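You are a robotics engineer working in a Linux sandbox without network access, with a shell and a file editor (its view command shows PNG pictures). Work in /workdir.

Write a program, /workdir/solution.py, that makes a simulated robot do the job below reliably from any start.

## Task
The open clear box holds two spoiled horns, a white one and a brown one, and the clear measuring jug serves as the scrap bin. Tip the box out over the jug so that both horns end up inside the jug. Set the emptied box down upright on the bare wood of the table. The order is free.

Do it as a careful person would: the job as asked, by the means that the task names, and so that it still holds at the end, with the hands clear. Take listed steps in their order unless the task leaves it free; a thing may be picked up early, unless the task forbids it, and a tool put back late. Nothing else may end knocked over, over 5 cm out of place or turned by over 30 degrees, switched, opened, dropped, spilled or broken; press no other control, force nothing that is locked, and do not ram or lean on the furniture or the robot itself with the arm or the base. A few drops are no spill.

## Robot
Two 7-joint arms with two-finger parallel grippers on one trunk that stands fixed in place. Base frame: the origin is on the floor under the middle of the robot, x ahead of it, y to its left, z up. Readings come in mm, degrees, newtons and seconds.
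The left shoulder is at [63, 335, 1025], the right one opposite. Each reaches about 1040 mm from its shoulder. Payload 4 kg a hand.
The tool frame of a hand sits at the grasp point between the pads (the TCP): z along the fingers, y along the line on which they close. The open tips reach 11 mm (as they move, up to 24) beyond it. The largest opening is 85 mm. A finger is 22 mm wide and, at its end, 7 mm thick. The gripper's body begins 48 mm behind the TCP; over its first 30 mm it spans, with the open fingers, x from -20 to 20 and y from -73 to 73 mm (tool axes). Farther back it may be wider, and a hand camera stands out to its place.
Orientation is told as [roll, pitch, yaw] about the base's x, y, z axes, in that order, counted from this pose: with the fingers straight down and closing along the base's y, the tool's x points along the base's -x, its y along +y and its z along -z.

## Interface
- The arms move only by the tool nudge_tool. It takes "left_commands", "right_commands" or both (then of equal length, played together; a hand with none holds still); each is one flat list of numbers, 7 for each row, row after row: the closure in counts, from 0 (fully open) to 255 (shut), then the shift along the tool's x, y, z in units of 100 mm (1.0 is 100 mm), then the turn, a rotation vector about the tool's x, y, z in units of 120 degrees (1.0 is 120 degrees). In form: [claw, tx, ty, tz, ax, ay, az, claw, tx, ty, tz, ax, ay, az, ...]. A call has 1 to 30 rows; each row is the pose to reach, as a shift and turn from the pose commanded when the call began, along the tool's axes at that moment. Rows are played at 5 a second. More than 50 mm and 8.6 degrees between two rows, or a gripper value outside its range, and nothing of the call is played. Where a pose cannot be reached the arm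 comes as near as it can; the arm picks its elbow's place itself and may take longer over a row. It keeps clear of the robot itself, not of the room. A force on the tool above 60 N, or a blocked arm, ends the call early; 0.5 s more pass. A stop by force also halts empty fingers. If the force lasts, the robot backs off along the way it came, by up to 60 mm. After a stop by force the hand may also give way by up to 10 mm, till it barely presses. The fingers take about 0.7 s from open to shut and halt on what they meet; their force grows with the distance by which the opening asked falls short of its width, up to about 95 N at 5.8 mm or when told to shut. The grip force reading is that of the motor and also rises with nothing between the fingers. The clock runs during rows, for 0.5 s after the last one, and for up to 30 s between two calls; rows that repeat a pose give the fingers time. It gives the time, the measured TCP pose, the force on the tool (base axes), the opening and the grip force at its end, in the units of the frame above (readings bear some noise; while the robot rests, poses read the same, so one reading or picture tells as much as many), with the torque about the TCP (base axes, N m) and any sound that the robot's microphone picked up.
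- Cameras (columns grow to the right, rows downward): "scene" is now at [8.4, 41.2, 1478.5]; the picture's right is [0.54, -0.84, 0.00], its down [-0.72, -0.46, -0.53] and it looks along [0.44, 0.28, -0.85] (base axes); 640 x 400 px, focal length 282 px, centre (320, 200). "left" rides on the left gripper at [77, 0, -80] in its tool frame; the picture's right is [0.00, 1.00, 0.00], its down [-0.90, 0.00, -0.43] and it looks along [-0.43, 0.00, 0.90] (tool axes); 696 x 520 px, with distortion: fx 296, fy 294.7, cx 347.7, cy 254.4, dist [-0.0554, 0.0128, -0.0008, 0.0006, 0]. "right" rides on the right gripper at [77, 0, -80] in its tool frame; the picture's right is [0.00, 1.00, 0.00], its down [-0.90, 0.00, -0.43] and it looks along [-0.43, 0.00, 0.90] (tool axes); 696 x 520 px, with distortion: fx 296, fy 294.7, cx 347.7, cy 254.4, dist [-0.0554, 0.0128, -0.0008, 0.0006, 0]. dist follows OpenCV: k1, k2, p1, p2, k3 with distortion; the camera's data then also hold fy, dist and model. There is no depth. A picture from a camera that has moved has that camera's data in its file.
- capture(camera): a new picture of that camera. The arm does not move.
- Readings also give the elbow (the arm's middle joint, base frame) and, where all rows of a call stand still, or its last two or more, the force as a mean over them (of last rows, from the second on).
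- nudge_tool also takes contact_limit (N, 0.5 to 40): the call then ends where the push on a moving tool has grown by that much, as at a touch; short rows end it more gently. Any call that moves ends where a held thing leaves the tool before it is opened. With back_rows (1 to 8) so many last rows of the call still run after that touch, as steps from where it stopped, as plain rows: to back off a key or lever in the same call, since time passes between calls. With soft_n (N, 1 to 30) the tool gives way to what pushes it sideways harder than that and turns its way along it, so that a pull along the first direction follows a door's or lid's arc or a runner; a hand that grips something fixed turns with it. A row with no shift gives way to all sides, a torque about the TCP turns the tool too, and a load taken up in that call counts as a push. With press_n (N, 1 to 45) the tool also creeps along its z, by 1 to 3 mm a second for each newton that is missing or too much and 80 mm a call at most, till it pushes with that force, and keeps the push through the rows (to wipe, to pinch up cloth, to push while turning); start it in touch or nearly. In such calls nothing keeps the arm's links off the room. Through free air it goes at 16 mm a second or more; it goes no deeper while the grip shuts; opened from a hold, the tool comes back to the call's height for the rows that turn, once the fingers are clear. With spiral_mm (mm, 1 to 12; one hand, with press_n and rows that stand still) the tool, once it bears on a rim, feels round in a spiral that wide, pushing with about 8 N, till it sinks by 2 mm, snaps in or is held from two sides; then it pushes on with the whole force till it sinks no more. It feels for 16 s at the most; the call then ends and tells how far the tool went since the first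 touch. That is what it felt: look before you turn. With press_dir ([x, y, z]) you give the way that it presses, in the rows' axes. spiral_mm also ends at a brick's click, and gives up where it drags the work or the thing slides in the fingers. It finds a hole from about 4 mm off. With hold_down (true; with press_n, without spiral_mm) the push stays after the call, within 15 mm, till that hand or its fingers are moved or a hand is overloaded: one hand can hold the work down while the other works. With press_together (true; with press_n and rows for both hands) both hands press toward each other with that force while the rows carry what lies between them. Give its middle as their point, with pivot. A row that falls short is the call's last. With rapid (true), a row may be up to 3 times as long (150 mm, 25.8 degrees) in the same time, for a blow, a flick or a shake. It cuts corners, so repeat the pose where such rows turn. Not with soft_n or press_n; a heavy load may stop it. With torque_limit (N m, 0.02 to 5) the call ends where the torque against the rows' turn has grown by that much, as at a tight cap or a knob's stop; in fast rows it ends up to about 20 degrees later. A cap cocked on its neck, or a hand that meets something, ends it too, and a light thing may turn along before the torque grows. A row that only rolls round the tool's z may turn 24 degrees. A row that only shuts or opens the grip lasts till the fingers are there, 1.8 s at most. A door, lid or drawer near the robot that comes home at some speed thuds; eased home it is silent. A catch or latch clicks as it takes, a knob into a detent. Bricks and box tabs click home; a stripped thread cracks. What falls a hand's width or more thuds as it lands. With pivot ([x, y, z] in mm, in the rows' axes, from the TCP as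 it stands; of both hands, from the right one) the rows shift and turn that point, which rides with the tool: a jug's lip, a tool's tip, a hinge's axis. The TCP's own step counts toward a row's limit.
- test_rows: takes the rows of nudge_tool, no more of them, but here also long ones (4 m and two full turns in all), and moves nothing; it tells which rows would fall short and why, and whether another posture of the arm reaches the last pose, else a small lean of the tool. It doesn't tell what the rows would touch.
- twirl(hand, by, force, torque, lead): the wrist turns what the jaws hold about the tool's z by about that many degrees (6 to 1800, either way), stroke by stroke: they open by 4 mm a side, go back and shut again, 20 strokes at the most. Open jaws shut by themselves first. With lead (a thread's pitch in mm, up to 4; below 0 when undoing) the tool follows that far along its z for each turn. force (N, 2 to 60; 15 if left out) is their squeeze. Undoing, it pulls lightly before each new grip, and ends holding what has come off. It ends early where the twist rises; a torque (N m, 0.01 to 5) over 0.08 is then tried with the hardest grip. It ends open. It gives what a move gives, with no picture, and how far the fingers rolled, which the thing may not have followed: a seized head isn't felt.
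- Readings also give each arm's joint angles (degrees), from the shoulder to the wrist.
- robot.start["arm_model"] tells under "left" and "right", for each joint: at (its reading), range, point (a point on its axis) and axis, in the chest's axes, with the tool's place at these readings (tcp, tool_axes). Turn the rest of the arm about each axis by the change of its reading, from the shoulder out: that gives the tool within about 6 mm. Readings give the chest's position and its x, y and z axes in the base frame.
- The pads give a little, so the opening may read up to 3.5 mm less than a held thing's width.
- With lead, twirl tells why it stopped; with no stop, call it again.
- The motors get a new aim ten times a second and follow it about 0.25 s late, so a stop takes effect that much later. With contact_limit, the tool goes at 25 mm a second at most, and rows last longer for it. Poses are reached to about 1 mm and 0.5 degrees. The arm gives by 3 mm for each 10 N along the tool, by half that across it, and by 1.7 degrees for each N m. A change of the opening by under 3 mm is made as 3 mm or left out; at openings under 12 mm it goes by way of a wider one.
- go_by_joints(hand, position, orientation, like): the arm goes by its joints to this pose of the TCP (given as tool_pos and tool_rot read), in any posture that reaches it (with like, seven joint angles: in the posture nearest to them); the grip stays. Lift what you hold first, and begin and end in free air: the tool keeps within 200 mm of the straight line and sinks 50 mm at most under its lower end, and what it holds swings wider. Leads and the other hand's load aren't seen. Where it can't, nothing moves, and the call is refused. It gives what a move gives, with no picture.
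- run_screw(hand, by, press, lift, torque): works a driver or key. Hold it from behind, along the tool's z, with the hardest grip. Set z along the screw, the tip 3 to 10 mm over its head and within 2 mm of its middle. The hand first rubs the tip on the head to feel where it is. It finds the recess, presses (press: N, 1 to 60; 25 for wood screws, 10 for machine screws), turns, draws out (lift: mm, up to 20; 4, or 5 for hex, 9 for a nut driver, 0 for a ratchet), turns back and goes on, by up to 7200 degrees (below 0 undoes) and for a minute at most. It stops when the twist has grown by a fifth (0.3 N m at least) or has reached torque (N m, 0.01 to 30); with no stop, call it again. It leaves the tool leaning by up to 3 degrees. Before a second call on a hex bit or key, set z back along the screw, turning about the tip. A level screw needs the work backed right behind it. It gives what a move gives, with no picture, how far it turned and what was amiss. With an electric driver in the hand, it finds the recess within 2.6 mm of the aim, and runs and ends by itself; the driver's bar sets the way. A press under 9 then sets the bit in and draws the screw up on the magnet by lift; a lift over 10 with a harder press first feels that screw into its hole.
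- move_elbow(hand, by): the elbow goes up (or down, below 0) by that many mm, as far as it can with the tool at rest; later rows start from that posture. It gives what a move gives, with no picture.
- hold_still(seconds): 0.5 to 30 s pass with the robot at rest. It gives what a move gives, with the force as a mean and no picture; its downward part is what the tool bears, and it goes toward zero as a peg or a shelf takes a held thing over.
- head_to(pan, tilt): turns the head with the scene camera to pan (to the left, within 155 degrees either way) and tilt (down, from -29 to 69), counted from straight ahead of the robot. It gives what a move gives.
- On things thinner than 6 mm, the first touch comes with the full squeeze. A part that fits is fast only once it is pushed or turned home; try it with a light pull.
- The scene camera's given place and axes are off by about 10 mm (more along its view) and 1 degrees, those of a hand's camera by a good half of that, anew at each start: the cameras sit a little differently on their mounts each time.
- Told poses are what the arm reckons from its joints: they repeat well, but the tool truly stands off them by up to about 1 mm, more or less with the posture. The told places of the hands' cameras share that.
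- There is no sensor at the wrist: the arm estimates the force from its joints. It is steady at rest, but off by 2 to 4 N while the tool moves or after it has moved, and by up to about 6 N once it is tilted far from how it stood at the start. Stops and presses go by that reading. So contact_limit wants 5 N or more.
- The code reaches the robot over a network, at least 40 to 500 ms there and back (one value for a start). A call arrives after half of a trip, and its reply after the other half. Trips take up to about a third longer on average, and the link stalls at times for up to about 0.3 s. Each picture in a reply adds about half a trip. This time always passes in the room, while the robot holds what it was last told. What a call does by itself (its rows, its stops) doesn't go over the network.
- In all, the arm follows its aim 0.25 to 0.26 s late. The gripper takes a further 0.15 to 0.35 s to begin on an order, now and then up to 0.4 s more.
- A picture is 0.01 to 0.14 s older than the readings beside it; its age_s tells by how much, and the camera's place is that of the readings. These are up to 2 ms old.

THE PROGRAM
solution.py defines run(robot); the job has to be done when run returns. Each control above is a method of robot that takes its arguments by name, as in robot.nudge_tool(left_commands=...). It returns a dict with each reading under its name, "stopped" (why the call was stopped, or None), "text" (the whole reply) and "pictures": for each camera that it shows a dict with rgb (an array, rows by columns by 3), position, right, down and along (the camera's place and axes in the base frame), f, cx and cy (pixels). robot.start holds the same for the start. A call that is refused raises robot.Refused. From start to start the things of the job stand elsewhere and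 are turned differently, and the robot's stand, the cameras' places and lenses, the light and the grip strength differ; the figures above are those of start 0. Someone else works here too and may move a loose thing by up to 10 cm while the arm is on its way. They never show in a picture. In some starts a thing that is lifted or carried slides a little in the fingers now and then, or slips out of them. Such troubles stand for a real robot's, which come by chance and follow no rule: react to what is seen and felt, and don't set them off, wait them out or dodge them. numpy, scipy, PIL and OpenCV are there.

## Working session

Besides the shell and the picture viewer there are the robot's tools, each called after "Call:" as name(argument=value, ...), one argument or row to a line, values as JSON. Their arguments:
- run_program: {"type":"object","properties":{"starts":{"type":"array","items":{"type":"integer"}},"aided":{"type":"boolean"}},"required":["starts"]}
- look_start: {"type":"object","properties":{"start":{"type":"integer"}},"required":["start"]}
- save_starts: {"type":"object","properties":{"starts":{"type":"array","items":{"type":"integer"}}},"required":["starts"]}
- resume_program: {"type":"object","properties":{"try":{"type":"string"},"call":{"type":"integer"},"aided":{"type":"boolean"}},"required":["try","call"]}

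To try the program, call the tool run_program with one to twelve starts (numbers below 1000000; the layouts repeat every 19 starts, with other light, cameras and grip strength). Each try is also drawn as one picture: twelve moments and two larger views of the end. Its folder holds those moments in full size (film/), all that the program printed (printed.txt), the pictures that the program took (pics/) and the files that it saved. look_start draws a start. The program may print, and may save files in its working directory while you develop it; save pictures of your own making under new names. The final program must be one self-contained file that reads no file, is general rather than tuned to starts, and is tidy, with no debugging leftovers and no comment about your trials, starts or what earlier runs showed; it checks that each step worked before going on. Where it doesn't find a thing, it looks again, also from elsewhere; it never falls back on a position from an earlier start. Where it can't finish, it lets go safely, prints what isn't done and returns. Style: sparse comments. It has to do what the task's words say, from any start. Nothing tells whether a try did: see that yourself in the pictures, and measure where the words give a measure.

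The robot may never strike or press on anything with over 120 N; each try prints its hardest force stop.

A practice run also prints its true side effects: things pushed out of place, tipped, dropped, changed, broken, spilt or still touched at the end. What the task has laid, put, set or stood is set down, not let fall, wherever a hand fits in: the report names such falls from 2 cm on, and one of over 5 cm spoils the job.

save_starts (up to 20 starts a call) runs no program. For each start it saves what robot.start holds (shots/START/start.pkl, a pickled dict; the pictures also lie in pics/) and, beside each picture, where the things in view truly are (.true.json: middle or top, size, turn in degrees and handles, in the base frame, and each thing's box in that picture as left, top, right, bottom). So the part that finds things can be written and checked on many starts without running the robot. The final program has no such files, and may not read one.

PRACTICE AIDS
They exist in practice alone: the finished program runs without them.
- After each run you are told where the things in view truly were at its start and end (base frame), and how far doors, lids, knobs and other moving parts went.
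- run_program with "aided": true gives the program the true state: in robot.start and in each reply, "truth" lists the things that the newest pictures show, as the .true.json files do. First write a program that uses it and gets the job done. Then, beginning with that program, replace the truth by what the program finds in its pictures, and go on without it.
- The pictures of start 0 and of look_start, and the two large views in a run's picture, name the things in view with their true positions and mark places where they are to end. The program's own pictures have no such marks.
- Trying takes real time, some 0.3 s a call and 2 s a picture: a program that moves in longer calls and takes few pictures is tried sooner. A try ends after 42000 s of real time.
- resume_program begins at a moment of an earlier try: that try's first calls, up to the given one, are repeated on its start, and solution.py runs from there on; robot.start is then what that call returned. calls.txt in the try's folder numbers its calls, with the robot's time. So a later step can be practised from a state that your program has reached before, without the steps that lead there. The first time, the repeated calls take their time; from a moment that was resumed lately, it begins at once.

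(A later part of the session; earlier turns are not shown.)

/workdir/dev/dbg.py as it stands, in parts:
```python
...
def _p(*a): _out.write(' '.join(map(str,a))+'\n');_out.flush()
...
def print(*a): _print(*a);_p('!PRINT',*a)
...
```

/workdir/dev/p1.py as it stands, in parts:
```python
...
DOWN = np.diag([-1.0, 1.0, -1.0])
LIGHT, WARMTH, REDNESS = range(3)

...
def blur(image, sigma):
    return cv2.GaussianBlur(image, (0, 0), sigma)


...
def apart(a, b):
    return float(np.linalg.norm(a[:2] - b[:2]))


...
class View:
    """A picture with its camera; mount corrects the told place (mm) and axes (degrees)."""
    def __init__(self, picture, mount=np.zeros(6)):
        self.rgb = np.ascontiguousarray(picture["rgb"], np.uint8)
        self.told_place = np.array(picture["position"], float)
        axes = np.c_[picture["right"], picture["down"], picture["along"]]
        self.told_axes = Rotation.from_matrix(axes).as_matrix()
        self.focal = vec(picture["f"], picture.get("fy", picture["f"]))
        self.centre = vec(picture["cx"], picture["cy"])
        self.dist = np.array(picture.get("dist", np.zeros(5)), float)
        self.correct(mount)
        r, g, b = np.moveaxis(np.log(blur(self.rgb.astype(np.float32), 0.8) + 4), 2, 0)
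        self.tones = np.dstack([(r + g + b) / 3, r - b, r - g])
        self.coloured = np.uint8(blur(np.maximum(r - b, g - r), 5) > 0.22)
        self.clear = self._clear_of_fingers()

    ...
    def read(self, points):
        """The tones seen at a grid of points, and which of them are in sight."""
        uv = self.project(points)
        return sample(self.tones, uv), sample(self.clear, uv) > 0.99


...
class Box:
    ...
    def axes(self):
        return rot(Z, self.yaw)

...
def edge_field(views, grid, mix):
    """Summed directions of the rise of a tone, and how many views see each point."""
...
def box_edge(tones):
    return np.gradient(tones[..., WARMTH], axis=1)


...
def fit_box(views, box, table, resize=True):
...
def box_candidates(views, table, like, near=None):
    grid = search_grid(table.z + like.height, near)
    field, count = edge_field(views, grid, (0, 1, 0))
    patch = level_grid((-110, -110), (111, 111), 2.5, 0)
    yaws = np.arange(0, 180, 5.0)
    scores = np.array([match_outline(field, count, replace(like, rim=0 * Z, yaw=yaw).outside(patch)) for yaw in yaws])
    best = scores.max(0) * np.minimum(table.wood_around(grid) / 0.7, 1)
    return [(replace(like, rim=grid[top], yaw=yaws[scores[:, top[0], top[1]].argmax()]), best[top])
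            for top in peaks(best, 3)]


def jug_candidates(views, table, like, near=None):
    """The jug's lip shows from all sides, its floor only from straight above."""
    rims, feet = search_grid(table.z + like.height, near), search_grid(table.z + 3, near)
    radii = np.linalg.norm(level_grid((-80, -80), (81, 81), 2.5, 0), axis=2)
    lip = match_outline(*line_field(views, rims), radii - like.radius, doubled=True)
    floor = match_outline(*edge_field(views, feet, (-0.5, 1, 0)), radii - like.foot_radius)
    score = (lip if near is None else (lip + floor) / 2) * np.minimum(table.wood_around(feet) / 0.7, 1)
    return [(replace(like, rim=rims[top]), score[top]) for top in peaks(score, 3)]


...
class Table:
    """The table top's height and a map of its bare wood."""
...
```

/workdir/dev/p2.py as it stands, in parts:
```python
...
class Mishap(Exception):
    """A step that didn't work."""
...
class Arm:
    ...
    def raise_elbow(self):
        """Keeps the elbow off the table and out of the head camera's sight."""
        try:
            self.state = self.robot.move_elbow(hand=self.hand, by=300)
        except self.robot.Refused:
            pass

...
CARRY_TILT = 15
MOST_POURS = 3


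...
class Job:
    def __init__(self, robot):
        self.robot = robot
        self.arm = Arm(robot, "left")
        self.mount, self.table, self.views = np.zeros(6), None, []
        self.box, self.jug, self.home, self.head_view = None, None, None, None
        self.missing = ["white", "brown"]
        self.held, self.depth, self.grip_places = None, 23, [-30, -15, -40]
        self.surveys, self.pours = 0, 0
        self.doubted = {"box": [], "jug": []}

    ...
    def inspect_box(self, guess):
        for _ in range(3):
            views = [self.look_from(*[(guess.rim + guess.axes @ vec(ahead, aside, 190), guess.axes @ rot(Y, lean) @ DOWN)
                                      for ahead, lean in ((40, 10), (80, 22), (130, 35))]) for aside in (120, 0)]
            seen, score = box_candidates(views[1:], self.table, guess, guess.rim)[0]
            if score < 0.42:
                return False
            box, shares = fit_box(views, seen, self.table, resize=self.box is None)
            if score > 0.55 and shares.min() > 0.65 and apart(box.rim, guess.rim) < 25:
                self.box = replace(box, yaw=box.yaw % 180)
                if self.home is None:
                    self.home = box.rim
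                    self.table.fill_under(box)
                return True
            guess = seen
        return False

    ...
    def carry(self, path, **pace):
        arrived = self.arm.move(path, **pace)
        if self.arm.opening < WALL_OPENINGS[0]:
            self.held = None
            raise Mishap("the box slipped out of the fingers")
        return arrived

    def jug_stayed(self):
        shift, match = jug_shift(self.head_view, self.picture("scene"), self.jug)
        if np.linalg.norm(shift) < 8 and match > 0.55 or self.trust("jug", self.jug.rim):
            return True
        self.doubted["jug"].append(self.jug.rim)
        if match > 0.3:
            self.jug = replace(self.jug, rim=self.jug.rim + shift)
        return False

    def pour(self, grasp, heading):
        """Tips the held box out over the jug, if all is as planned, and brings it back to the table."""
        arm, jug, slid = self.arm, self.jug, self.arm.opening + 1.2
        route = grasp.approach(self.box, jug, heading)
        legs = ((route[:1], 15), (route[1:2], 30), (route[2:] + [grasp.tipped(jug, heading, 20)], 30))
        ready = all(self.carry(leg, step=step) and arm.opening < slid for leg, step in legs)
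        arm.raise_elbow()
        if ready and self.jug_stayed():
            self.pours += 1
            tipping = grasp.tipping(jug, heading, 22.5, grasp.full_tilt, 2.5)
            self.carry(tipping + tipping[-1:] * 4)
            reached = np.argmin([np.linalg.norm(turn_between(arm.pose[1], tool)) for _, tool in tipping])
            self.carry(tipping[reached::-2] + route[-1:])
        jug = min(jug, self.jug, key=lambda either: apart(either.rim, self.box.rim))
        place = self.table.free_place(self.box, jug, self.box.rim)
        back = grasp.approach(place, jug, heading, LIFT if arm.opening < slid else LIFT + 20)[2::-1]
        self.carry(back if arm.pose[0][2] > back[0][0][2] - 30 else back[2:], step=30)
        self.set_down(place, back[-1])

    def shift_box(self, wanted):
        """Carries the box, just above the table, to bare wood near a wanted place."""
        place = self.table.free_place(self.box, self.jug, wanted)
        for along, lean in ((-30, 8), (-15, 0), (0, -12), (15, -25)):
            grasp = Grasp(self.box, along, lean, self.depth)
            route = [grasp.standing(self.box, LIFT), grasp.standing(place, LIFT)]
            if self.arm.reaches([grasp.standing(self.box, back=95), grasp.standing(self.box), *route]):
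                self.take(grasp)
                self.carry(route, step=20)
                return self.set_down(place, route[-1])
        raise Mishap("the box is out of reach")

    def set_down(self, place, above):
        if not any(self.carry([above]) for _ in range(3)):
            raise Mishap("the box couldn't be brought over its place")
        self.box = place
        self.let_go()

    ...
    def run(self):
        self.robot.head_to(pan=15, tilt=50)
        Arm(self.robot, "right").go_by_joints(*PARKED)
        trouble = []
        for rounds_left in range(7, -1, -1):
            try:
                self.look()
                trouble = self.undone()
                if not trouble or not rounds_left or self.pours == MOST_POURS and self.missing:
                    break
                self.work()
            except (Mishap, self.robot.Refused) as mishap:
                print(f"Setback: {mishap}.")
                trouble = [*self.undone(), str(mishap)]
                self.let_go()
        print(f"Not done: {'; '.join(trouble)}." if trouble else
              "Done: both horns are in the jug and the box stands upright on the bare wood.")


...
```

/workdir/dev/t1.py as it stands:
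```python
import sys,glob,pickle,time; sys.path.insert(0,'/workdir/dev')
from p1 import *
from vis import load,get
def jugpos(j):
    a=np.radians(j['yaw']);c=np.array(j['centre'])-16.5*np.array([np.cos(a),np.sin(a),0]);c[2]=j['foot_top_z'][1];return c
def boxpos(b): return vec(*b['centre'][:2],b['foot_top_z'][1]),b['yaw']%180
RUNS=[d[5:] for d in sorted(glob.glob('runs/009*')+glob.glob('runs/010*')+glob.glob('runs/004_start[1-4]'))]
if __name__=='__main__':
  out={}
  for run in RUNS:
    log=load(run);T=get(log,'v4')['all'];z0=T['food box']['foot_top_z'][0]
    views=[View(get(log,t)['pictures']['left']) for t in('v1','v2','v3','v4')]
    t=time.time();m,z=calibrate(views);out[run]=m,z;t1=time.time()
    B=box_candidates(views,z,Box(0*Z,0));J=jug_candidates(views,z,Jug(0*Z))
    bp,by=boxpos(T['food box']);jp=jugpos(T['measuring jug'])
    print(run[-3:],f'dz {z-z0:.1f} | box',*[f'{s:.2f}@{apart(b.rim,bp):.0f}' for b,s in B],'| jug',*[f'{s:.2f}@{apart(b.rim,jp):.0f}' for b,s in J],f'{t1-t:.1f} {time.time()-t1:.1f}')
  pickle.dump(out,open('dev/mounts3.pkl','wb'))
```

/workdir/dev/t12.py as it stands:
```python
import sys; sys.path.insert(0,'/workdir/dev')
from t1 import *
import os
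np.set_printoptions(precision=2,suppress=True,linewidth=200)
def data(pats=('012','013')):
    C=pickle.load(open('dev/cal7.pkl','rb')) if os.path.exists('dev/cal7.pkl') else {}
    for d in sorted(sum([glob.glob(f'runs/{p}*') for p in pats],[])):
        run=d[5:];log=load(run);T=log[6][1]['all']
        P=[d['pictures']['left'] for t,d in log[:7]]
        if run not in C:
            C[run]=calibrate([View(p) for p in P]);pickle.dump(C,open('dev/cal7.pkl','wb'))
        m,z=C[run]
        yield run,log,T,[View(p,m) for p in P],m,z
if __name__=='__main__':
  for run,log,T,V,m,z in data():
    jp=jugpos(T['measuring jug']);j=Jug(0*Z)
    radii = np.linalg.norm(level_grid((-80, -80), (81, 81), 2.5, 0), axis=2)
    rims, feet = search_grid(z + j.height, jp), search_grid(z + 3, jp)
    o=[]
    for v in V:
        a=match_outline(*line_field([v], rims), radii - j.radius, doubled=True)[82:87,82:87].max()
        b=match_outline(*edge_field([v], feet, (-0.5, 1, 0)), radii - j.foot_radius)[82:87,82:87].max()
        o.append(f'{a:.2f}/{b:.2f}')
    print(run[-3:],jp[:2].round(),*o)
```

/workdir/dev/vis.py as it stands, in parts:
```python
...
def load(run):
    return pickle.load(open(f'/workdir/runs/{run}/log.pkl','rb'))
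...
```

```bash
cd /workdir && for s in 336 339; do echo == $s; grep -E "grip<take|MOVED" runs/017_start$s/out.txt | sed -E 's/ q \[[^]]*\]//; s/<<module>//' | cut -c1-120 | head -7; done; python3 - <<'EOF'
import pickle,cv2,numpy as np
o=[]
for s in(336,339):
    log=pickle.load(open(f'runs/017_start{s}/log.pkl','rb'));k=[i for i,(t,d) in enumerate(log) if t.startswith('take')]
    o.append(np.hstack([log[k[0]-1][1]['pictures']['left']['rgb'][60:400,200:500],log[k[0]][1]['pictures']['left']['rgb'][100:440,130:530],log[k[1]][1]['pictures']['left']['rgb'][100:440,130:530]]))
cv2.imwrite('dev/v.png',np.vstack(o)[...,::-1])
EOF
```

```text
== 336
nudge grip<take 120.4 [527.8, -62.9, 789.7] [-6.9, -14.5, 96.6] w 7.6 F [-0.7, -0.9, -0.1] el 1230  
nudge grip<take 159.2 [526.8, -63.5, 786.2] [-6.7, -14.8, 91.3] w 7.9 F [-1.6, -0.2, 0.7] el 1233  
nudge grip<take 198.4 [527.2, -61.8, 785.0] [-7.7, -14.5, 85.9] w 7.9 F [-0.4, 1.7, 5.1] el 1244  
nudge grip<take 237.9 [526.4, -61.2, 784.3] [-7.1, -14.5, 76.3] w 8.5 F [-0.5, -0.4, 3.0] el 1254  
!MOVED food box [578.0, -39.0, 784.0] -115.0 -> [582.0, -42.0, 784.0] -116.0 0
nudge grip<take 276.9 [531.0, -61.1, 785.3] [-7.6, -14.8, 66.5] w 7.6 F [-0.2, 2.6, 3.8] el 1264  
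nudge grip<take 318.9 [532.5, -58.3, 785.0] [-7.3, -14.4, 57.3] w 7.9 F [-0.1, 2.2, 6.2] el 1274  
== 339
nudge grip<take 110.0 [537.7, -129.7, 798.5] [-6.6, -14.9, 91.7] w 6.9 F [1.7, 0.1, -0.5] el 1172  
nudge grip<take 142.5 [536.3, -130.3, 795.6] [-6.6, -14.7, 87.2] w 6.9 F [1.6, 0.2, 0.3] el 1182  
nudge grip<take 175.2 [535.1, -131.6, 793.6] [-7.2, -14.6, 81.5] w 7.6 F [0.0, 0.1, 3.8] el 1193  
nudge grip<take 212.3 [533.8, -133.4, 793.3] [-7.0, -14.7, 74.2] w 7.6 F [0.6, 0.9, 5.3] el 1205  
!MOVED food box [585.0, -114.0, 795.0] -116.0 -> [590.0, -115.0, 795.0] -116.0 0
nudge grip<take 247.5 [536.3, -135.4, 793.5] [-7.2, -14.6, 65.7] w 7.6 F [0.1, -1.1, 3.8] el 1217  
nudge grip<take 284.4 [534.4, -136.2, 793.3] [-7.0, -14.8, 56.8] w 7.6 F [0.0, 1.3, 5.0] el 1228  
```

View /workdir/dev/v.png

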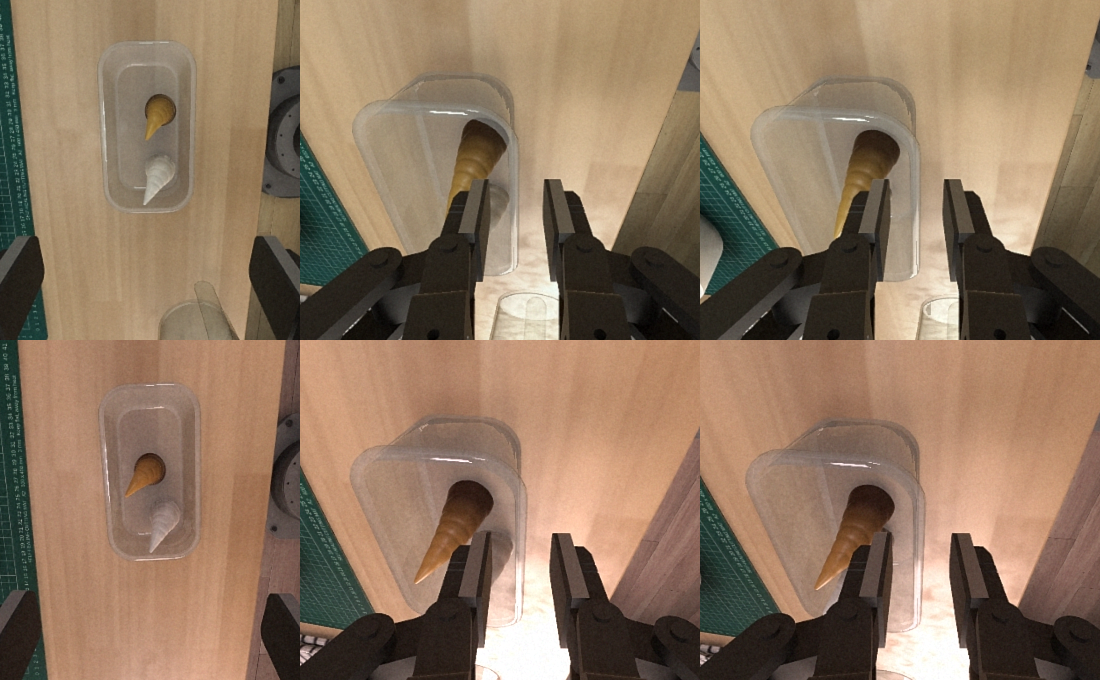

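```bash
cd /workdir && sed -i 's/\[-30, -15, -40\]/[-26, -15]/; s/((-30, 8), (-15, 0), (0, -12), (15, -25))/((-26, 8), (-15, 0), (0, -12), (15, -25))/' dev/p2.py && python3 - <<'EOF'
import pickle,glob,numpy as np
S={}
for f in sorted(glob.glob('runs/01[346]*/log.pkl')):
    T=pickle.load(open(f,'rb'))[6][1]['all']
    for n in('food box','measuring jug','left horn','painted horn'): S.setdefault(n,[]).append(T[n]['size'])
for n,v in S.items(): print(n,len(v),np.min(v,0),np.max(v,0))
EOF
grep -n "\-26" dev/p2.py; cat dev/p1.py dev/p2.py dev/dbg.py > solution.py
```

```text
food box 30 [162.  90.  61.] [162.  90.  61.]
measuring jug 30 [173. 120. 145.] [173. 120. 145.]
left horn 30 [37. 44. 62.] [37. 44. 62.]
painted horn 30 [39. 42. 64.] [39. 42. 64.]
161:        self.held, self.depth, self.grip_places = None, 23, [-26, -15]
330:        for along, lean in ((-26, 8), (-15, 0), (0, -12), (15, -25)):
```

Call:
run_program(
  starts=[400,401,402,403,404,405,406,407,408,409,410,411],
)

```text
start 400: the program ran to its end; ended at 130 s after 88 calls; force stops 0; side effects: none; picture: runs/018_start400/film.png
truly, at the start (base frame, mm): left horn middle [579.0, -99.0, 791.0], turned -89.0 degrees; measuring jug middle [558.0, 191.0, 828.0], turned -52.0 degrees; painted horn middle [579.0, -168.0, 792.0], turned -89.0 degrees; food box middle [575.0, -135.0, 786.0], turned -89.0 degrees; craft table top [871.0, -130.0, 756.0], turned -89.0 degrees
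truly, at the end (base frame, mm): left horn middle [548.0, 215.0, 775.0], turned 18.0 degrees; measuring jug middle [558.0, 191.0, 828.0], turned -52.0 degrees; painted horn middle [532.0, 180.0, 771.0], turned -110.0 degrees; food box middle [644.0, -85.0, 786.0], turned -91.0 degrees; craft table top [871.0, -130.0, 756.0], turned -89.0 degrees; white bowl middle [836.0, -43.0, 789.0], turned -89.0 degrees; green bowl middle [854.0, -196.0, 789.0], turned -89.0 degrees; cutting mat middle [935.0, -125.0, 757.0], turned -89.0 degrees; plastic lump middle [960.0, -105.0, 764.0]
Done: both horns are in the jug and the box stands upright on the bare wood.

start 401: the program ran to its end; ended at 108 s after 68 calls; force stops 0; side effects: none; picture: runs/018_start401/film.png
truly, at the start (base frame, mm): left horn middle [590.0, -103.0, 796.0], turned -91.0 degrees; measuring jug middle [588.0, 215.0, 834.0], turned -63.0 degrees; painted horn middle [589.0, -173.0, 797.0], turned -91.0 degrees; food box middle [586.0, -139.0, 792.0], turned -91.0 degrees; craft table top [882.0, -146.0, 761.0], turned -91.0 degrees
truly, at the end (base frame, mm): left horn middle [561.0, 249.0, 776.0], turned 85.0 degrees; measuring jug middle [588.0, 215.0, 834.0], turned -62.0 degrees; painted horn middle [588.0, 224.0, 776.0], turned 14.0 degrees; food box middle [584.0, -140.0, 792.0], turned -92.0 degrees; white bowl middle [853.0, -55.0, 795.0], turned -91.0 degrees; green bowl middle [864.0, -213.0, 795.0], turned -91.0 degrees; cutting mat middle [946.0, -143.0, 763.0], turned -91.0 degrees
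Done: both horns are in the jug and the box stands upright on the bare wood.

start 402: the program ran to its end; ended at 106 s after 67 calls; force stops 0; side effects: none; picture: runs/018_start402/film.png
truly, at the start (base frame, mm): left horn middle [601.0, -23.0, 803.0], turned -85.0 degrees; measuring jug middle [536.0, 189.0, 841.0], turned -76.0 degrees; painted horn middle [607.0, -92.0, 804.0], turned -85.0 degrees; food box middle [600.0, -58.0, 799.0], turned -85.0 degrees; craft table top [895.0, -31.0, 768.0], turned -85.0 degrees
truly, at the end (base frame, mm): left horn middle [510.0, 197.0, 803.0], turned -166.0 degrees; measuring jug middle [535.0, 189.0, 841.0], turned -72.0 degrees; painted horn middle [551.0, 196.0, 783.0], turned -115.0 degrees; food box middle [599.0, -58.0, 799.0], turned -84.0 degrees; craft table top [895.0, -31.0, 768.0], turned -85.0 degrees; white bowl middle [852.0, 53.0, 802.0], turned -85.0 degrees; green bowl middle [882.0, -97.0, 802.0], turned -85.0 degrees; cutting mat middle [958.0, -20.0, 770.0], turned -85.0 degrees
Done: both horns are in the jug and the box stands upright on the bare wood.

start 403: the program ran to its end; ended at 136 s after 100 calls; force stops 0; side effects: none; picture: runs/018_start403/film.png
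truly, at the start (base frame, mm): left horn middle [539.0, 0.0, 800.0], turned -85.0 degrees; measuring jug middle [435.0, 175.0, 837.0], turned 104.0 degrees; painted horn middle [545.0, -69.0, 801.0], turned -85.0 degrees; food box middle [538.0, -35.0, 795.0], turned -85.0 degrees; craft table top [833.0, -9.0, 765.0], turned -85.0 degrees
truly, at the end (base frame, mm): left horn middle [420.0, 170.0, 780.0], turned 173.0 degrees; measuring jug middle [434.0, 173.0, 837.0], turned 105.0 degrees; painted horn middle [455.0, 134.0, 801.0], turned -125.0 degrees; food box middle [537.0, -37.0, 795.0], turned -84.0 degrees; white bowl middle [792.0, 81.0, 798.0], turned -85.0 degrees; green bowl middle [822.0, -80.0, 798.0], turned -85.0 degrees; cutting mat middle [896.0, 1.0, 766.0], turned -85.0 degrees
Done: both horns are in the jug and the box stands upright on the bare wood.

start 404: the program ran to its end; ended at 108 s after 67 calls; force stops 0; side effects: none; picture: runs/018_start404/film.png
truly, at the start (base frame, mm): left horn middle [573.0, 14.0, 789.0], turned -84.0 degrees; measuring jug middle [596.0, 249.0, 826.0], turned -76.0 degrees; painted horn middle [580.0, -55.0, 790.0], turned -84.0 degrees; food box middle [573.0, -22.0, 784.0], turned -84.0 degrees; craft table top [868.0, 8.0, 754.0], turned -84.0 degrees
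truly, at the end (base frame, mm): left horn middle [587.0, 285.0, 769.0], turned 141.0 degrees; measuring jug middle [597.0, 251.0, 826.0], turned -77.0 degrees; painted horn middle [604.0, 254.0, 768.0], turned -25.0 degrees; food box middle [571.0, -22.0, 784.0], turned -84.0 degrees; craft table top [868.0, 8.0, 754.0], turned -84.0 degrees; white bowl middle [826.0, 94.0, 787.0], turned -84.0 degrees; green bowl middle [858.0, -60.0, 787.0], turned -84.0 degrees; cutting mat middle [931.0, 19.0, 755.0], turned -84.0 degrees
Done: both horns are in the jug and the box stands upright on the bare wood.

start 405: the program ran to its end; ended at 107 s after 67 calls; force stops 0; side effects: none; picture: runs/018_start405/film.png
truly, at the start (base frame, mm): left horn middle [531.0, -100.0, 797.0], turned -96.0 degrees; measuring jug middle [508.0, 188.0, 834.0], turned 41.0 degrees; painted horn middle [524.0, -169.0, 798.0], turned -96.0 degrees; food box middle [524.0, -135.0, 792.0], turned -96.0 degrees; craft table top [819.0, -164.0, 762.0], turned -96.0 degrees
truly, at the end (base frame, mm): left horn middle [516.0, 198.0, 776.0], turned -1.0 degrees; measuring jug middle [507.0, 188.0, 834.0], turned 38.0 degrees; painted horn middle [490.0, 182.0, 777.0], turned 51.0 degrees; food box middle [523.0, -137.0, 792.0], turned -95.0 degrees; white bowl middle [796.0, -70.0, 795.0], turned -96.0 degrees; green bowl middle [796.0, -230.0, 795.0], turned -96.0 degrees; cutting mat middle [883.0, -166.0, 763.0], turned -96.0 degrees
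Done: both horns are in the jug and the box stands upright on the bare wood.

start 406: the program ran to its end; ended at 97 s after 67 calls; force stops 0; side effects: none; picture: runs/018_start406/film.png
truly, at the start (base frame, mm): left horn middle [607.0, 7.0, 787.0], turned -85.0 degrees; measuring jug middle [511.0, 232.0, 825.0], turned 84.0 degrees; painted horn middle [613.0, -62.0, 788.0], turned -85.0 degrees; food box middle [607.0, -29.0, 782.0], turned -85.0 degrees; craft table top [901.0, -4.0, 752.0], turned -85.0 degrees
truly, at the end (base frame, mm): left horn middle [512.0, 239.0, 767.0], turned 55.0 degrees; measuring jug middle [512.0, 234.0, 825.0], turned 82.0 degrees; painted horn middle [500.0, 194.0, 788.0], turned -103.0 degrees; food box middle [606.0, -31.0, 782.0], turned -85.0 degrees; white bowl middle [862.0, 84.0, 785.0], turned -85.0 degrees; green bowl middle [891.0, -72.0, 785.0], turned -85.0 degrees; cutting mat middle [965.0, 6.0, 754.0], turned -85.0 degrees
Done: both horns are in the jug and the box stands upright on the bare wood.

start 407: the program ran to its end; ended at 104 s after 68 calls; force stops 0; side effects: none; picture: runs/018_start407/film.png
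truly, at the start (base frame, mm): left horn middle [563.0, -144.0, 798.0], turned -94.0 degrees; measuring jug middle [611.0, 150.0, 835.0], turned 122.0 degrees; painted horn middle [558.0, -213.0, 799.0], turned -94.0 degrees; food box middle [557.0, -179.0, 793.0], turned -94.0 degrees; craft table top [852.0, -199.0, 763.0], turned -94.0 degrees
truly, at the end (base frame, mm): left horn middle [598.0, 139.0, 798.0], turned -59.0 degrees; measuring jug middle [612.0, 150.0, 835.0], turned 122.0 degrees; painted horn middle [629.0, 137.0, 777.0], turned -107.0 degrees; food box middle [555.0, -180.0, 793.0], turned -94.0 degrees; craft table top [852.0, -199.0, 763.0], turned -94.0 degrees; white bowl middle [823.0, -108.0, 796.0], turned -94.0 degrees; green bowl middle [829.0, -263.0, 796.0], turned -94.0 degrees; cutting mat middle [916.0, -199.0, 764.0], turned -94.0 degrees
Done: both horns are in the jug and the box stands upright on the bare wood.

start 408: the program ran to its end; ended at 129 s after 67 calls; force stops 0; side effects: none; picture: runs/018_start408/film.png
truly, at the start (base frame, mm): left horn middle [560.0, -5.0, 801.0], turned -84.0 degrees; measuring jug middle [467.0, 303.0, 839.0], turned -135.0 degrees; painted horn middle [567.0, -74.0, 802.0], turned -84.0 degrees; food box middle [560.0, -41.0, 796.0], turned -84.0 degrees; craft table top [854.0, -11.0, 766.0], turned -84.0 degrees
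truly, at the end (base frame, mm): left horn middle [468.0, 326.0, 780.0], turned -177.0 degrees; measuring jug middle [467.0, 304.0, 839.0], turned -132.0 degrees; painted horn middle [492.0, 311.0, 781.0], turned -112.0 degrees; food box middle [557.0, -42.0, 796.0], turned -83.0 degrees; white bowl middle [817.0, 79.0, 799.0], turned -84.0 degrees; green bowl middle [849.0, -81.0, 799.0], turned -84.0 degrees; cutting mat middle [918.0, 1.0, 767.0], turned -84.0 degrees
Done: both horns are in the jug and the box stands upright on the bare wood.

start 409: the program ran to its end; ended at 177 s after 101 calls; force stops 0; side effects: none; picture: runs/018_start409/film.png
truly, at the start (base frame, mm): left horn middle [576.0, 4.0, 787.0], turned -87.0 degrees; measuring jug middle [502.0, 378.0, 825.0], turned -40.0 degrees; painted horn middle [580.0, -65.0, 788.0], turned -87.0 degrees; food box middle [574.0, -32.0, 783.0], turned -87.0 degrees; craft table top [870.0, -15.0, 753.0], turned -87.0 degrees
truly, at the end (base frame, mm): left horn middle [479.0, 401.0, 767.0], turned -161.0 degrees; measuring jug middle [499.0, 377.0, 825.0], turned -39.0 degrees; painted horn middle [496.0, 376.0, 767.0], turned -115.0 degrees; food box middle [574.0, -46.0, 783.0], turned -92.0 degrees; white bowl middle [835.0, 72.0, 786.0], turned -87.0 degrees; green bowl middle [860.0, -81.0, 786.0], turned -87.0 degrees; cutting mat middle [933.0, -6.0, 754.0], turned -87.0 degrees
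Done: both horns are in the jug and the box stands upright on the bare wood.

start 410: the program ran to its end; ended at 103 s after 68 calls; force stops 0; side effects: none; picture: runs/018_start410/film.png
truly, at the start (base frame, mm): left horn middle [639.0, -59.0, 788.0], turned -86.0 degrees; measuring jug middle [617.0, 144.0, 825.0], turned 1.0 degrees; painted horn middle [643.0, -128.0, 789.0], turned -86.0 degrees; food box middle [637.0, -95.0, 783.0], turned -86.0 degrees; craft table top [933.0, -75.0, 753.0], turned -86.0 degrees
truly, at the end (base frame, mm): left horn middle [596.0, 158.0, 767.0], turned -123.0 degrees; measuring jug middle [616.0, 143.0, 825.0], turned 0.0 degrees; painted horn middle [607.0, 131.0, 769.0], turned 43.0 degrees; food box middle [636.0, -95.0, 783.0], turned -87.0 degrees; craft table top [933.0, -75.0, 753.0], turned -86.0 degrees; white bowl middle [895.0, 15.0, 786.0], turned -86.0 degrees; green bowl middle [921.0, -144.0, 786.0], turned -86.0 degrees; cutting mat middle [996.0, -66.0, 754.0], turned -86.0 degrees
Done: both horns are in the jug and the box stands upright on the bare wood.

start 411: the program ran to its end; ended at 211 s after 165 calls; force stops 0; side effects: none; picture: runs/018_start411/film.png
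truly, at the start (base frame, mm): left horn middle [565.0, -58.0, 800.0], turned -87.0 degrees; measuring jug middle [482.0, 284.0, 838.0], turned -63.0 degrees; painted horn middle [569.0, -127.0, 801.0], turned -87.0 degrees; food box middle [563.0, -94.0, 796.0], turned -87.0 degrees; craft table top [859.0, -77.0, 766.0], turned -87.0 degrees
truly, at the end (base frame, mm): left horn middle [453.0, 319.0, 780.0], turned 96.0 degrees; measuring jug middle [481.0, 289.0, 838.0], turned -62.0 degrees; painted horn middle [492.0, 291.0, 780.0], turned -137.0 degrees; food box middle [567.0, -100.0, 796.0], turned -92.0 degrees; white bowl middle [822.0, 13.0, 799.0], turned -87.0 degrees; green bowl middle [847.0, -146.0, 799.0], turned -87.0 degrees; cutting mat middle [922.0, -69.0, 767.0], turned -87.0 degrees; plastic lump middle [947.0, -49.0, 774.0]
Done: both horns are in the jug and the box stands upright on the bare wood.
```

```bash
cd /workdir && python3 dev/sumry.py 018; grep -E "^# (box_cand|fit_box)" runs/018_start400/out.txt | tail -5 | cut -c1-130;  grep -E "pour|let_go<set|grip<take" runs/018_start411/out.txt | grep -vE "^  (pic|test)| w (2|8)[0-9]\." | sed -E 's/ q \[[^]]*\]//; s/<<module>//; s/\] \[[^]]*\]/]/; s/ el .*!/ !/' | cut -c1-95 | head -20
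```

```text
400 | w  4.8........ | el 1112 | sh 0 , 0:0.98 | h 1088/516 | t 130.0 | mv 0 sv 2
401 | w  4.8........ | el 1099 | sh 0 , 0:0.96 | h 1564/452 | t 107.8 | mv 0 sv 1
402 | w  5.2........ | el 1180 | sh 0 , 0:0.95 | h 512/484 | t 105.4 | mv 0 sv 1
403 | w  5.5..LLL 5.3........ | el 1182 | sh 0 , 0:0.97 | h 1144/528 | t 135.6 | mv 0 sv 1
404 | w  5.1........ | el 1120 | sh 0 , 0:0.90 | h 1160/632 | t 107.5 | mv 0 sv 1
405 | w  4.8........ | el 1184 | sh 0 , 0:0.94 | h 768/1028 | t 106.5 | mv 0 sv 1
406 | w  4.8........ | el 1164 | sh 0 , 0:0.96 | h 1060/572 | t 96.8 | mv 0 sv 1
407 | w  4.3........ | el 1034 | sh 0 , 0:0.90 | h 620/532 | t 103.3 | mv 0 sv 1
408 | w  4.8........ | el 1172 | sh 0 , 0:0.85 | h 1120/288 | t 128.6 | mv 0 sv 1
409 | w  5.6LLLLL 5.6........ | el 1140 | sh 0 , 0:0.93 | h 1084/480 | t 176.1 | mv 0 sv 1
410 | w  5.2........ | el 1123 | sh 0 , 0:0.85 | h 1116/440 | t 102.8 | mv 0 sv 1
411 | w  4.7.LLL 4.7LLL 4.7.LLL 4.7........ | el 1185 | sh 0 , 0:0.95 | h 752/504 | t 210.8 | mv 0 sv 1
# fit_box (array([ 573.8, -134.4,  813.5]), array([ 90.3, 161.6,  89.4,  55.6]), array([100.]))
# box_candidates [([676.0, -112.0], 0.4), ([619.0, -82.0], 0.34), ([664.0, -50.0], 0.32)]
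# box_candidates [([642.0, -85.0], 0.55), ([672.0, -50.0], 0.34), ([678.0, -115.0], 0.32)]
# box_candidates [([642.0, -85.0], 0.7), ([678.0, -120.0], 0.38), ([672.0, -50.0], 0.37)]
# fit_box (array([642.2, -85.2, 813.5]), array([ 88.8, 161.6,  89.4,  55.6]), array([ 66., 100.]))
nudge grip<take 50.8 [525.5, -121.5, 797.6] w 4.7 F [1.3, 2.1, 1.8] el 1187  
nudge pour 52.1 [524.8, -121.6, 829.6] w 4.7 F [1.8, 0.4, -1.6] el 1199  
nudge pour 54.0 [474.5, 44.4, 828.9] w 7.6 F [1.1, 1.3, -1.5] el 1328  
move_ raise_elbow<pour 54.9 [474.6, 44.0, 828.6] w 7.6 F [1.3, 1.6, -1.4] el 1327  
nudge pour 56.8 [524.7, -122.2, 848.9] w 7.6 F [1.4, 1.6, -1.0] el 1205  
nudge set_down<pour 57.6 [526.1, -121.4, 849.5] w 7.6 F [1.2, 1.9, -1.4] el 1205  
nudge let_go<set_down 60.6 [525.9, -121.9, 815.3] w 7.2 F [1.8, 2.0, -0.2] !STOP stopped in row
nudge grip<take 88.6 [526.4, -120.6, 798.9] w 4.7 F [2.1, 1.5, 0.3] el 1190  
nudge pour 89.9 [525.0, -121.4, 829.5] w 7.2 F [1.5, 3.1, -1.4] el 1204  
move_ raise_elbow<pour 90.8 [525.2, -121.3, 829.0] w 7.6 F [1.7, 3.4, -1.3] el 1203  
nudge pour 91.5 [526.3, -120.7, 848.7] w 7.6 F [0.9, 2.7, -1.3] el 1208  
nudge set_down<pour 92.3 [525.3, -121.3, 850.1] w 7.6 F [0.7, 3.5, -0.3] el 1210  
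nudge let_go<set_down 95.2 [525.1, -123.0, 820.1] w 6.8 F [2.1, 3.4, -0.4] !STOP stopped in row
nudge grip<take 123.5 [524.6, -120.2, 798.1] w 4.7 F [2.2, 2.0, 0.3] el 1196  
nudge pour 124.8 [525.2, -120.3, 828.4] w 4.7 F [0.0, 3.2, -1.3] el 1207  
nudge pour 126.8 [472.1, 52.1, 830.4] w 7.6 F [0.4, 1.8, -3.2] el 1335  
move_ raise_elbow<pour 127.6 [472.0, 51.8, 829.5] w 7.6 F [0.7, 2.2, -3.2] el 1334  
nudge pour 129.9 [525.4, -120.7, 848.9] w 7.6 F [1.3, 1.9, -4.9] el 1214  
nudge set_down<pour 130.7 [525.6, -120.6, 848.6] w 7.6 F [1.3, 1.9, -4.7] el 1214  
nudge let_go<set_down 133.3 [525.2, -121.2, 820.6] w 7.2 F [0.8, 2.4, -0.8] !STOP stopped in ro
```

```bash
cd /workdir && cp dev/p1.py dev/p1_v2.py && cp dev/p2.py dev/p2_v2.py && python3 - <<'EOF'
def rep(a,b,n=1):
    global s
    assert s.count(a)==n,(a,s.count(a))
    s=s.replace(a,b)
s=open('dev/p1.py').read()
rep("LIGHT, WARMTH, REDNESS = range(3)","LIGHT, WARMTH, REDNESS, COLOUR = range(4)")
rep("r - b, r - g])","r - b, r - g, np.maximum(r - b, g - r)])")
rep("blur(np.maximum(r - b, g - r), 5)","blur(self.tones[..., COLOUR], 5)")
rep('''    return np.gradient(tones[..., WARMTH], axis=1)''','''    """The box pales whatever lies behind it."""
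    return np.gradient(tones[..., COLOUR], axis=1)''')
rep("edge_field(views, grid, (0, 1, 0))","edge_field(views, grid, (0, 0, 0, 1))")
rep("(-0.5, 1, 0))","(-0.5, 1, 0, 0))")
open('dev/p1.py','w').write(s)
s=open('dev/p2.py').read()
rep("for rounds_left in range(7, -1, -1):","for rounds_left in range(MOST_ROUNDS, -1, -1):")
rep("MOST_POURS = 3\n","MOST_POURS, MOST_ROUNDS = 3, 12\n")
rep("shares.min() > 0.65 and","shares.mean() > 0.65 and")
rep('''        ready = all(self.carry(leg, step=step) and arm.opening < slid for leg, step in legs)
        arm.raise_elbow()
        if ready and self.jug_stayed():
            self.pours += 1
''','''        hitch = None
        if not all(self.carry(leg, step=step) and arm.opening < slid for leg, step in legs):
            hitch = "the box didn't get to the jug" if arm.opening < slid else "the box slid in the fingers"
        elif not self.jug_stayed():
            hitch = "the jug is no longer where it was"
        else:
            self.pours += 1
''')
rep('''        self.set_down(place, back[-1])
''','''        self.set_down(place, back[-1])
        if hitch:
            raise Mishap(hitch)
''')
rep('''    def jug_stayed(self):
''','''    def jug_stayed(self):
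        self.arm.raise_elbow()
''')
open('dev/p2.py','w').write(s)
EOF
cat > dev/hooks3.py <<'EOF'

_fp=Table.free_place
def free_place(s,box,jug,wanted):
    if not hasattr(s,'did'):
        s.did=1;d=120 if box.rim[0]<530 else 100 if box.rim[0]<545 else 85
        _p('!PRINT Setup: towards mat',d);return replace(box,rim=box.rim-box.axes[:,1]*d+Y*(40 if d==120 else 0))
    return _fp(s,box,jug,wanted)
Table.free_place=free_place;MOST_ROUNDS=3
EOF
cat dev/p1.py dev/p2.py dev/dbg.py dev/hooks3.py > solution.py
cat > dev/t17.py <<'EOF'
import sys; sys.path.insert(0,'/workdir/dev')
from t12 import *
import p1,p1_v2
R={}
for run,log,T,V,m,z in data(sys.argv[1:]):
    I=[d for t,d in log if t.startswith('inspect_box')];K=[d for t,d in log if t.startswith('take')]
    for M in(p1_v2,p1):
        W=[M.View(d['pictures']['left'],m) for t,d in log[:7]];tb=M.Table(W,z);bp,by=boxpos(T['food box'])
        c=M.box_candidates(W,tb,M.Box(0*Z,0));o=[c[0][1],c[1][1],apart(c[0][0].rim,bp)]
        for J in(I[:2],I[-2:]):
            W=[M.View(d['pictures']['left'],m) for d in J];bp,by=boxpos(J[1]['all']['food box'])
            c=M.box_candidates(W[1:],tb,M.Box(0*Z,0),bp);b,sh=M.fit_box(W,c[0][0],tb);o+=[c[0][1],c[1][1],apart(b.rim,bp),*sh]
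        R.setdefault(M.__name__,[]).append(o)
for k,v in R.items(): print(k);print(np.min(v,0));print(np.max(v,0))
EOF
python3 dev/t17.py 014 016_start32
```

```text
p1_v2
[0.65 0.25 1.5  0.7  0.25 0.35 0.8  0.89 0.69 0.24 0.42 0.79 0.93]
[0.77 0.38 4.12 0.8  0.33 2.37 1.   1.   0.79 0.39 2.24 1.   1.  ]
p1
[0.65 0.29 1.5  0.7  0.35 0.35 0.8  0.89 0.69 0.3  0.27 0.79 0.93]
[0.77 0.39 4.12 0.8  0.45 2.37 1.   1.   0.79 0.43 2.24 1.   1.  ]
```

Call:
run_program(
  starts=[346,348,350],
  aided=true,
)

```text
start 346: the program ran to its end; ended at 132 s after 95 calls; force stops 0; side effects: none; picture: runs/019_start346/film.png
truly, at the start (base frame, mm): left horn middle [539.0, 0.0, 800.0], turned -85.0 degrees; measuring jug middle [435.0, 175.0, 837.0], turned 104.0 degrees; painted horn middle [545.0, -69.0, 801.0], turned -85.0 degrees; food box middle [538.0, -35.0, 795.0], turned -85.0 degrees; craft table top [833.0, -9.0, 765.0], turned -85.0 degrees
truly, at the end (base frame, mm): left horn middle [411.0, 148.0, 781.0], turned -147.0 degrees; measuring jug middle [436.0, 172.0, 837.0], turned 105.0 degrees; painted horn middle [448.0, 169.0, 781.0], turned -167.0 degrees; food box middle [538.0, -37.0, 795.0], turned -84.0 degrees; white bowl middle [792.0, 81.0, 798.0], turned -85.0 degrees; green bowl middle [822.0, -80.0, 798.0], turned -85.0 degrees; cutting mat middle [896.0, 1.0, 766.0], turned -85.0 degrees
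Done: both horns are in the jug and the box stands upright on the bare wood.

start 348: the program ran to its end; ended at 410 s after 354 calls; force stops 0; side effects: none; picture: runs/019_start348/film.png
truly, at the start (base frame, mm): left horn middle [531.0, -101.0, 797.0], turned -96.0 degrees; measuring jug middle [508.0, 188.0, 834.0], turned 41.0 degrees; painted horn middle [524.0, -169.0, 798.0], turned -96.0 degrees; food box middle [524.0, -136.0, 792.0], turned -96.0 degrees; craft table top [819.0, -165.0, 762.0], turned -96.0 degrees
truly, at the end (base frame, mm): left horn middle [478.0, 178.0, 777.0], turned 24.0 degrees; measuring jug middle [507.0, 188.0, 834.0], turned 41.0 degrees; painted horn middle [521.0, 170.0, 778.0], turned -55.0 degrees; food box middle [641.0, -109.0, 794.0], turned -95.0 degrees; craft table top [819.0, -165.0, 762.0], turned -96.0 degrees; white bowl middle [796.0, -70.0, 795.0], turned -96.0 degrees; green bowl middle [796.0, -231.0, 795.0], turned -96.0 degrees; cutting mat middle [883.0, -166.0, 763.0], turned -96.0 degrees; plastic lump middle [910.0, -150.0, 770.0]; checked tea towel middle [838.0, 269.0, 773.0], its own corners [[733.0, 364.0, 765.0], [729.0, 354.0, 771.0], [723.0, 348.0, 777.0], [744.0, 365.0, 780.0]], 26% lying open
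Setback: the box wasn't found standing on the table.
Setback: the box wasn't found standing on the table.
Setback: the box wasn't found standing on the table.
Not done: the box doesn't stand on the bare wood; the box wasn't found standing on the table.

start 350: the program ran to its end; ended at 128 s after 77 calls; force stops 0; side effects: none; picture: runs/019_start350/film.png
truly, at the start (base frame, mm): left horn middle [563.0, -144.0, 798.0], turned -94.0 degrees; measuring jug middle [611.0, 150.0, 835.0], turned 122.0 degrees; painted horn middle [558.0, -213.0, 799.0], turned -94.0 degrees; food box middle [557.0, -179.0, 793.0], turned -94.0 degrees; craft table top [852.0, -199.0, 763.0], turned -94.0 degrees
truly, at the end (base frame, mm): left horn middle [635.0, 155.0, 777.0], turned -17.0 degrees; measuring jug middle [611.0, 150.0, 835.0], turned 123.0 degrees; painted horn middle [599.0, 121.0, 778.0], turned -120.0 degrees; food box middle [635.0, -145.0, 793.0], turned -94.0 degrees; craft table top [852.0, -199.0, 763.0], turned -94.0 degrees; white bowl middle [823.0, -108.0, 796.0], turned -94.0 degrees; green bowl middle [829.0, -263.0, 796.0], turned -94.0 degrees; cutting mat middle [916.0, -199.0, 764.0], turned -94.0 degrees; plastic lump middle [943.0, -181.0, 771.0]; checked tea towel middle [858.0, 235.0, 774.0], its own corners [[750.0, 326.0, 766.0], [747.0, 317.0, 772.0], [741.0, 311.0, 777.0], [761.0, 328.0, 781.0]], 26% lying open
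Setback: the box couldn't be brought over its place.
Done: both horns are in the jug and the box stands upright on the bare wood.
```

```bash
cd /workdir && for s in 346 348 350; do grep -E "^# (box_cand|fit_box)" runs/019_start$s/out.txt | sed -n '5,9p' | cut -c1-125; echo; done; f() { grep -n "" runs/019_start$1/out.txt >/dev/null; ls runs/019_start$1/pics/*_left.png | sed -n "$2p"; }; python3 - <<'EOF'
import glob,cv2,numpy as np
o=[]
for s in(346,348):
    F=sorted(glob.glob(f'runs/019_start{s}/pics/*_left.png'))[1:]
    P=[l for l in open(f'runs/019_start{s}/out.txt') if l.startswith('  pic') and l.strip().endswith('left')]
    k=[i for i,l in enumerate(P) if 'inspect_box' in l][2:4]
    o+=[cv2.imread(F[k[0]])[60:320,100:380],cv2.imread(F[k[1]])[60:320,210:490]]
cv2.imwrite('dev/v.png',np.hstack(o))
EOF
```

```text
# box_candidates [([636.0, -27.0], 0.8), ([639.0, -99.0], 0.48), ([629.0, 21.0], 0.4)]
# fit_box (array([636.8, -28.2, 823.9]), array([ 95.5, 161.8,  89.7,  56.2]), array([82., 81.]))
# fit_box (array([636.9, -29.1, 823.9]), array([ 95. , 161.8,  89.7,  56.2]), array([95.]))
# box_candidates [([537.0, -35.0], 0.78), ([577.0, -70.0], 0.39), ([569.0, 2.0], 0.35)]
# fit_box (array([536.3, -36.8, 823.9]), array([ 95.5, 161.8,  89.7,  56.2]), array([100.,  87.]))

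# box_candidates [([639.0, -107.0], 0.8), ([619.0, -204.0], 0.37), ([636.0, 46.0], 0.3)]
# fit_box (array([ 642.1, -107.7,  821.3]), array([ 85.6, 161.3,  89.3,  57.4]), array([22., 68.]))
# box_candidates [([639.0, -107.0], 0.81), ([624.0, -179.0], 0.41), ([634.0, 46.0], 0.28)]
# fit_box (array([ 641. , -108.1,  821.3]), array([ 85.1, 161.3,  89.3,  57.4]), array([26., 66.]))
# box_candidates [([639.0, -107.0], 0.8), ([611.0, -214.0], 0.36), ([634.0, 46.0], 0.29)]

# box_candidates [([635.0, -145.0], 0.8), ([625.0, -242.0], 0.52), ([560.0, -200.0], 0.27)]
# fit_box (array([ 634. , -146.1,  822. ]), array([ 85.5, 161.4,  89.8,  57.3]), array([40., 99.]))
# box_candidates [([633.0, -145.0], 0.76), ([635.0, -272.0], 0.45), ([638.0, -245.0], 0.44)]
# fit_box (array([ 633.6, -145.7,  822. ]), array([ 85.7, 161.4,  89.8,  57.3]), array([ 67., 100.]))
```

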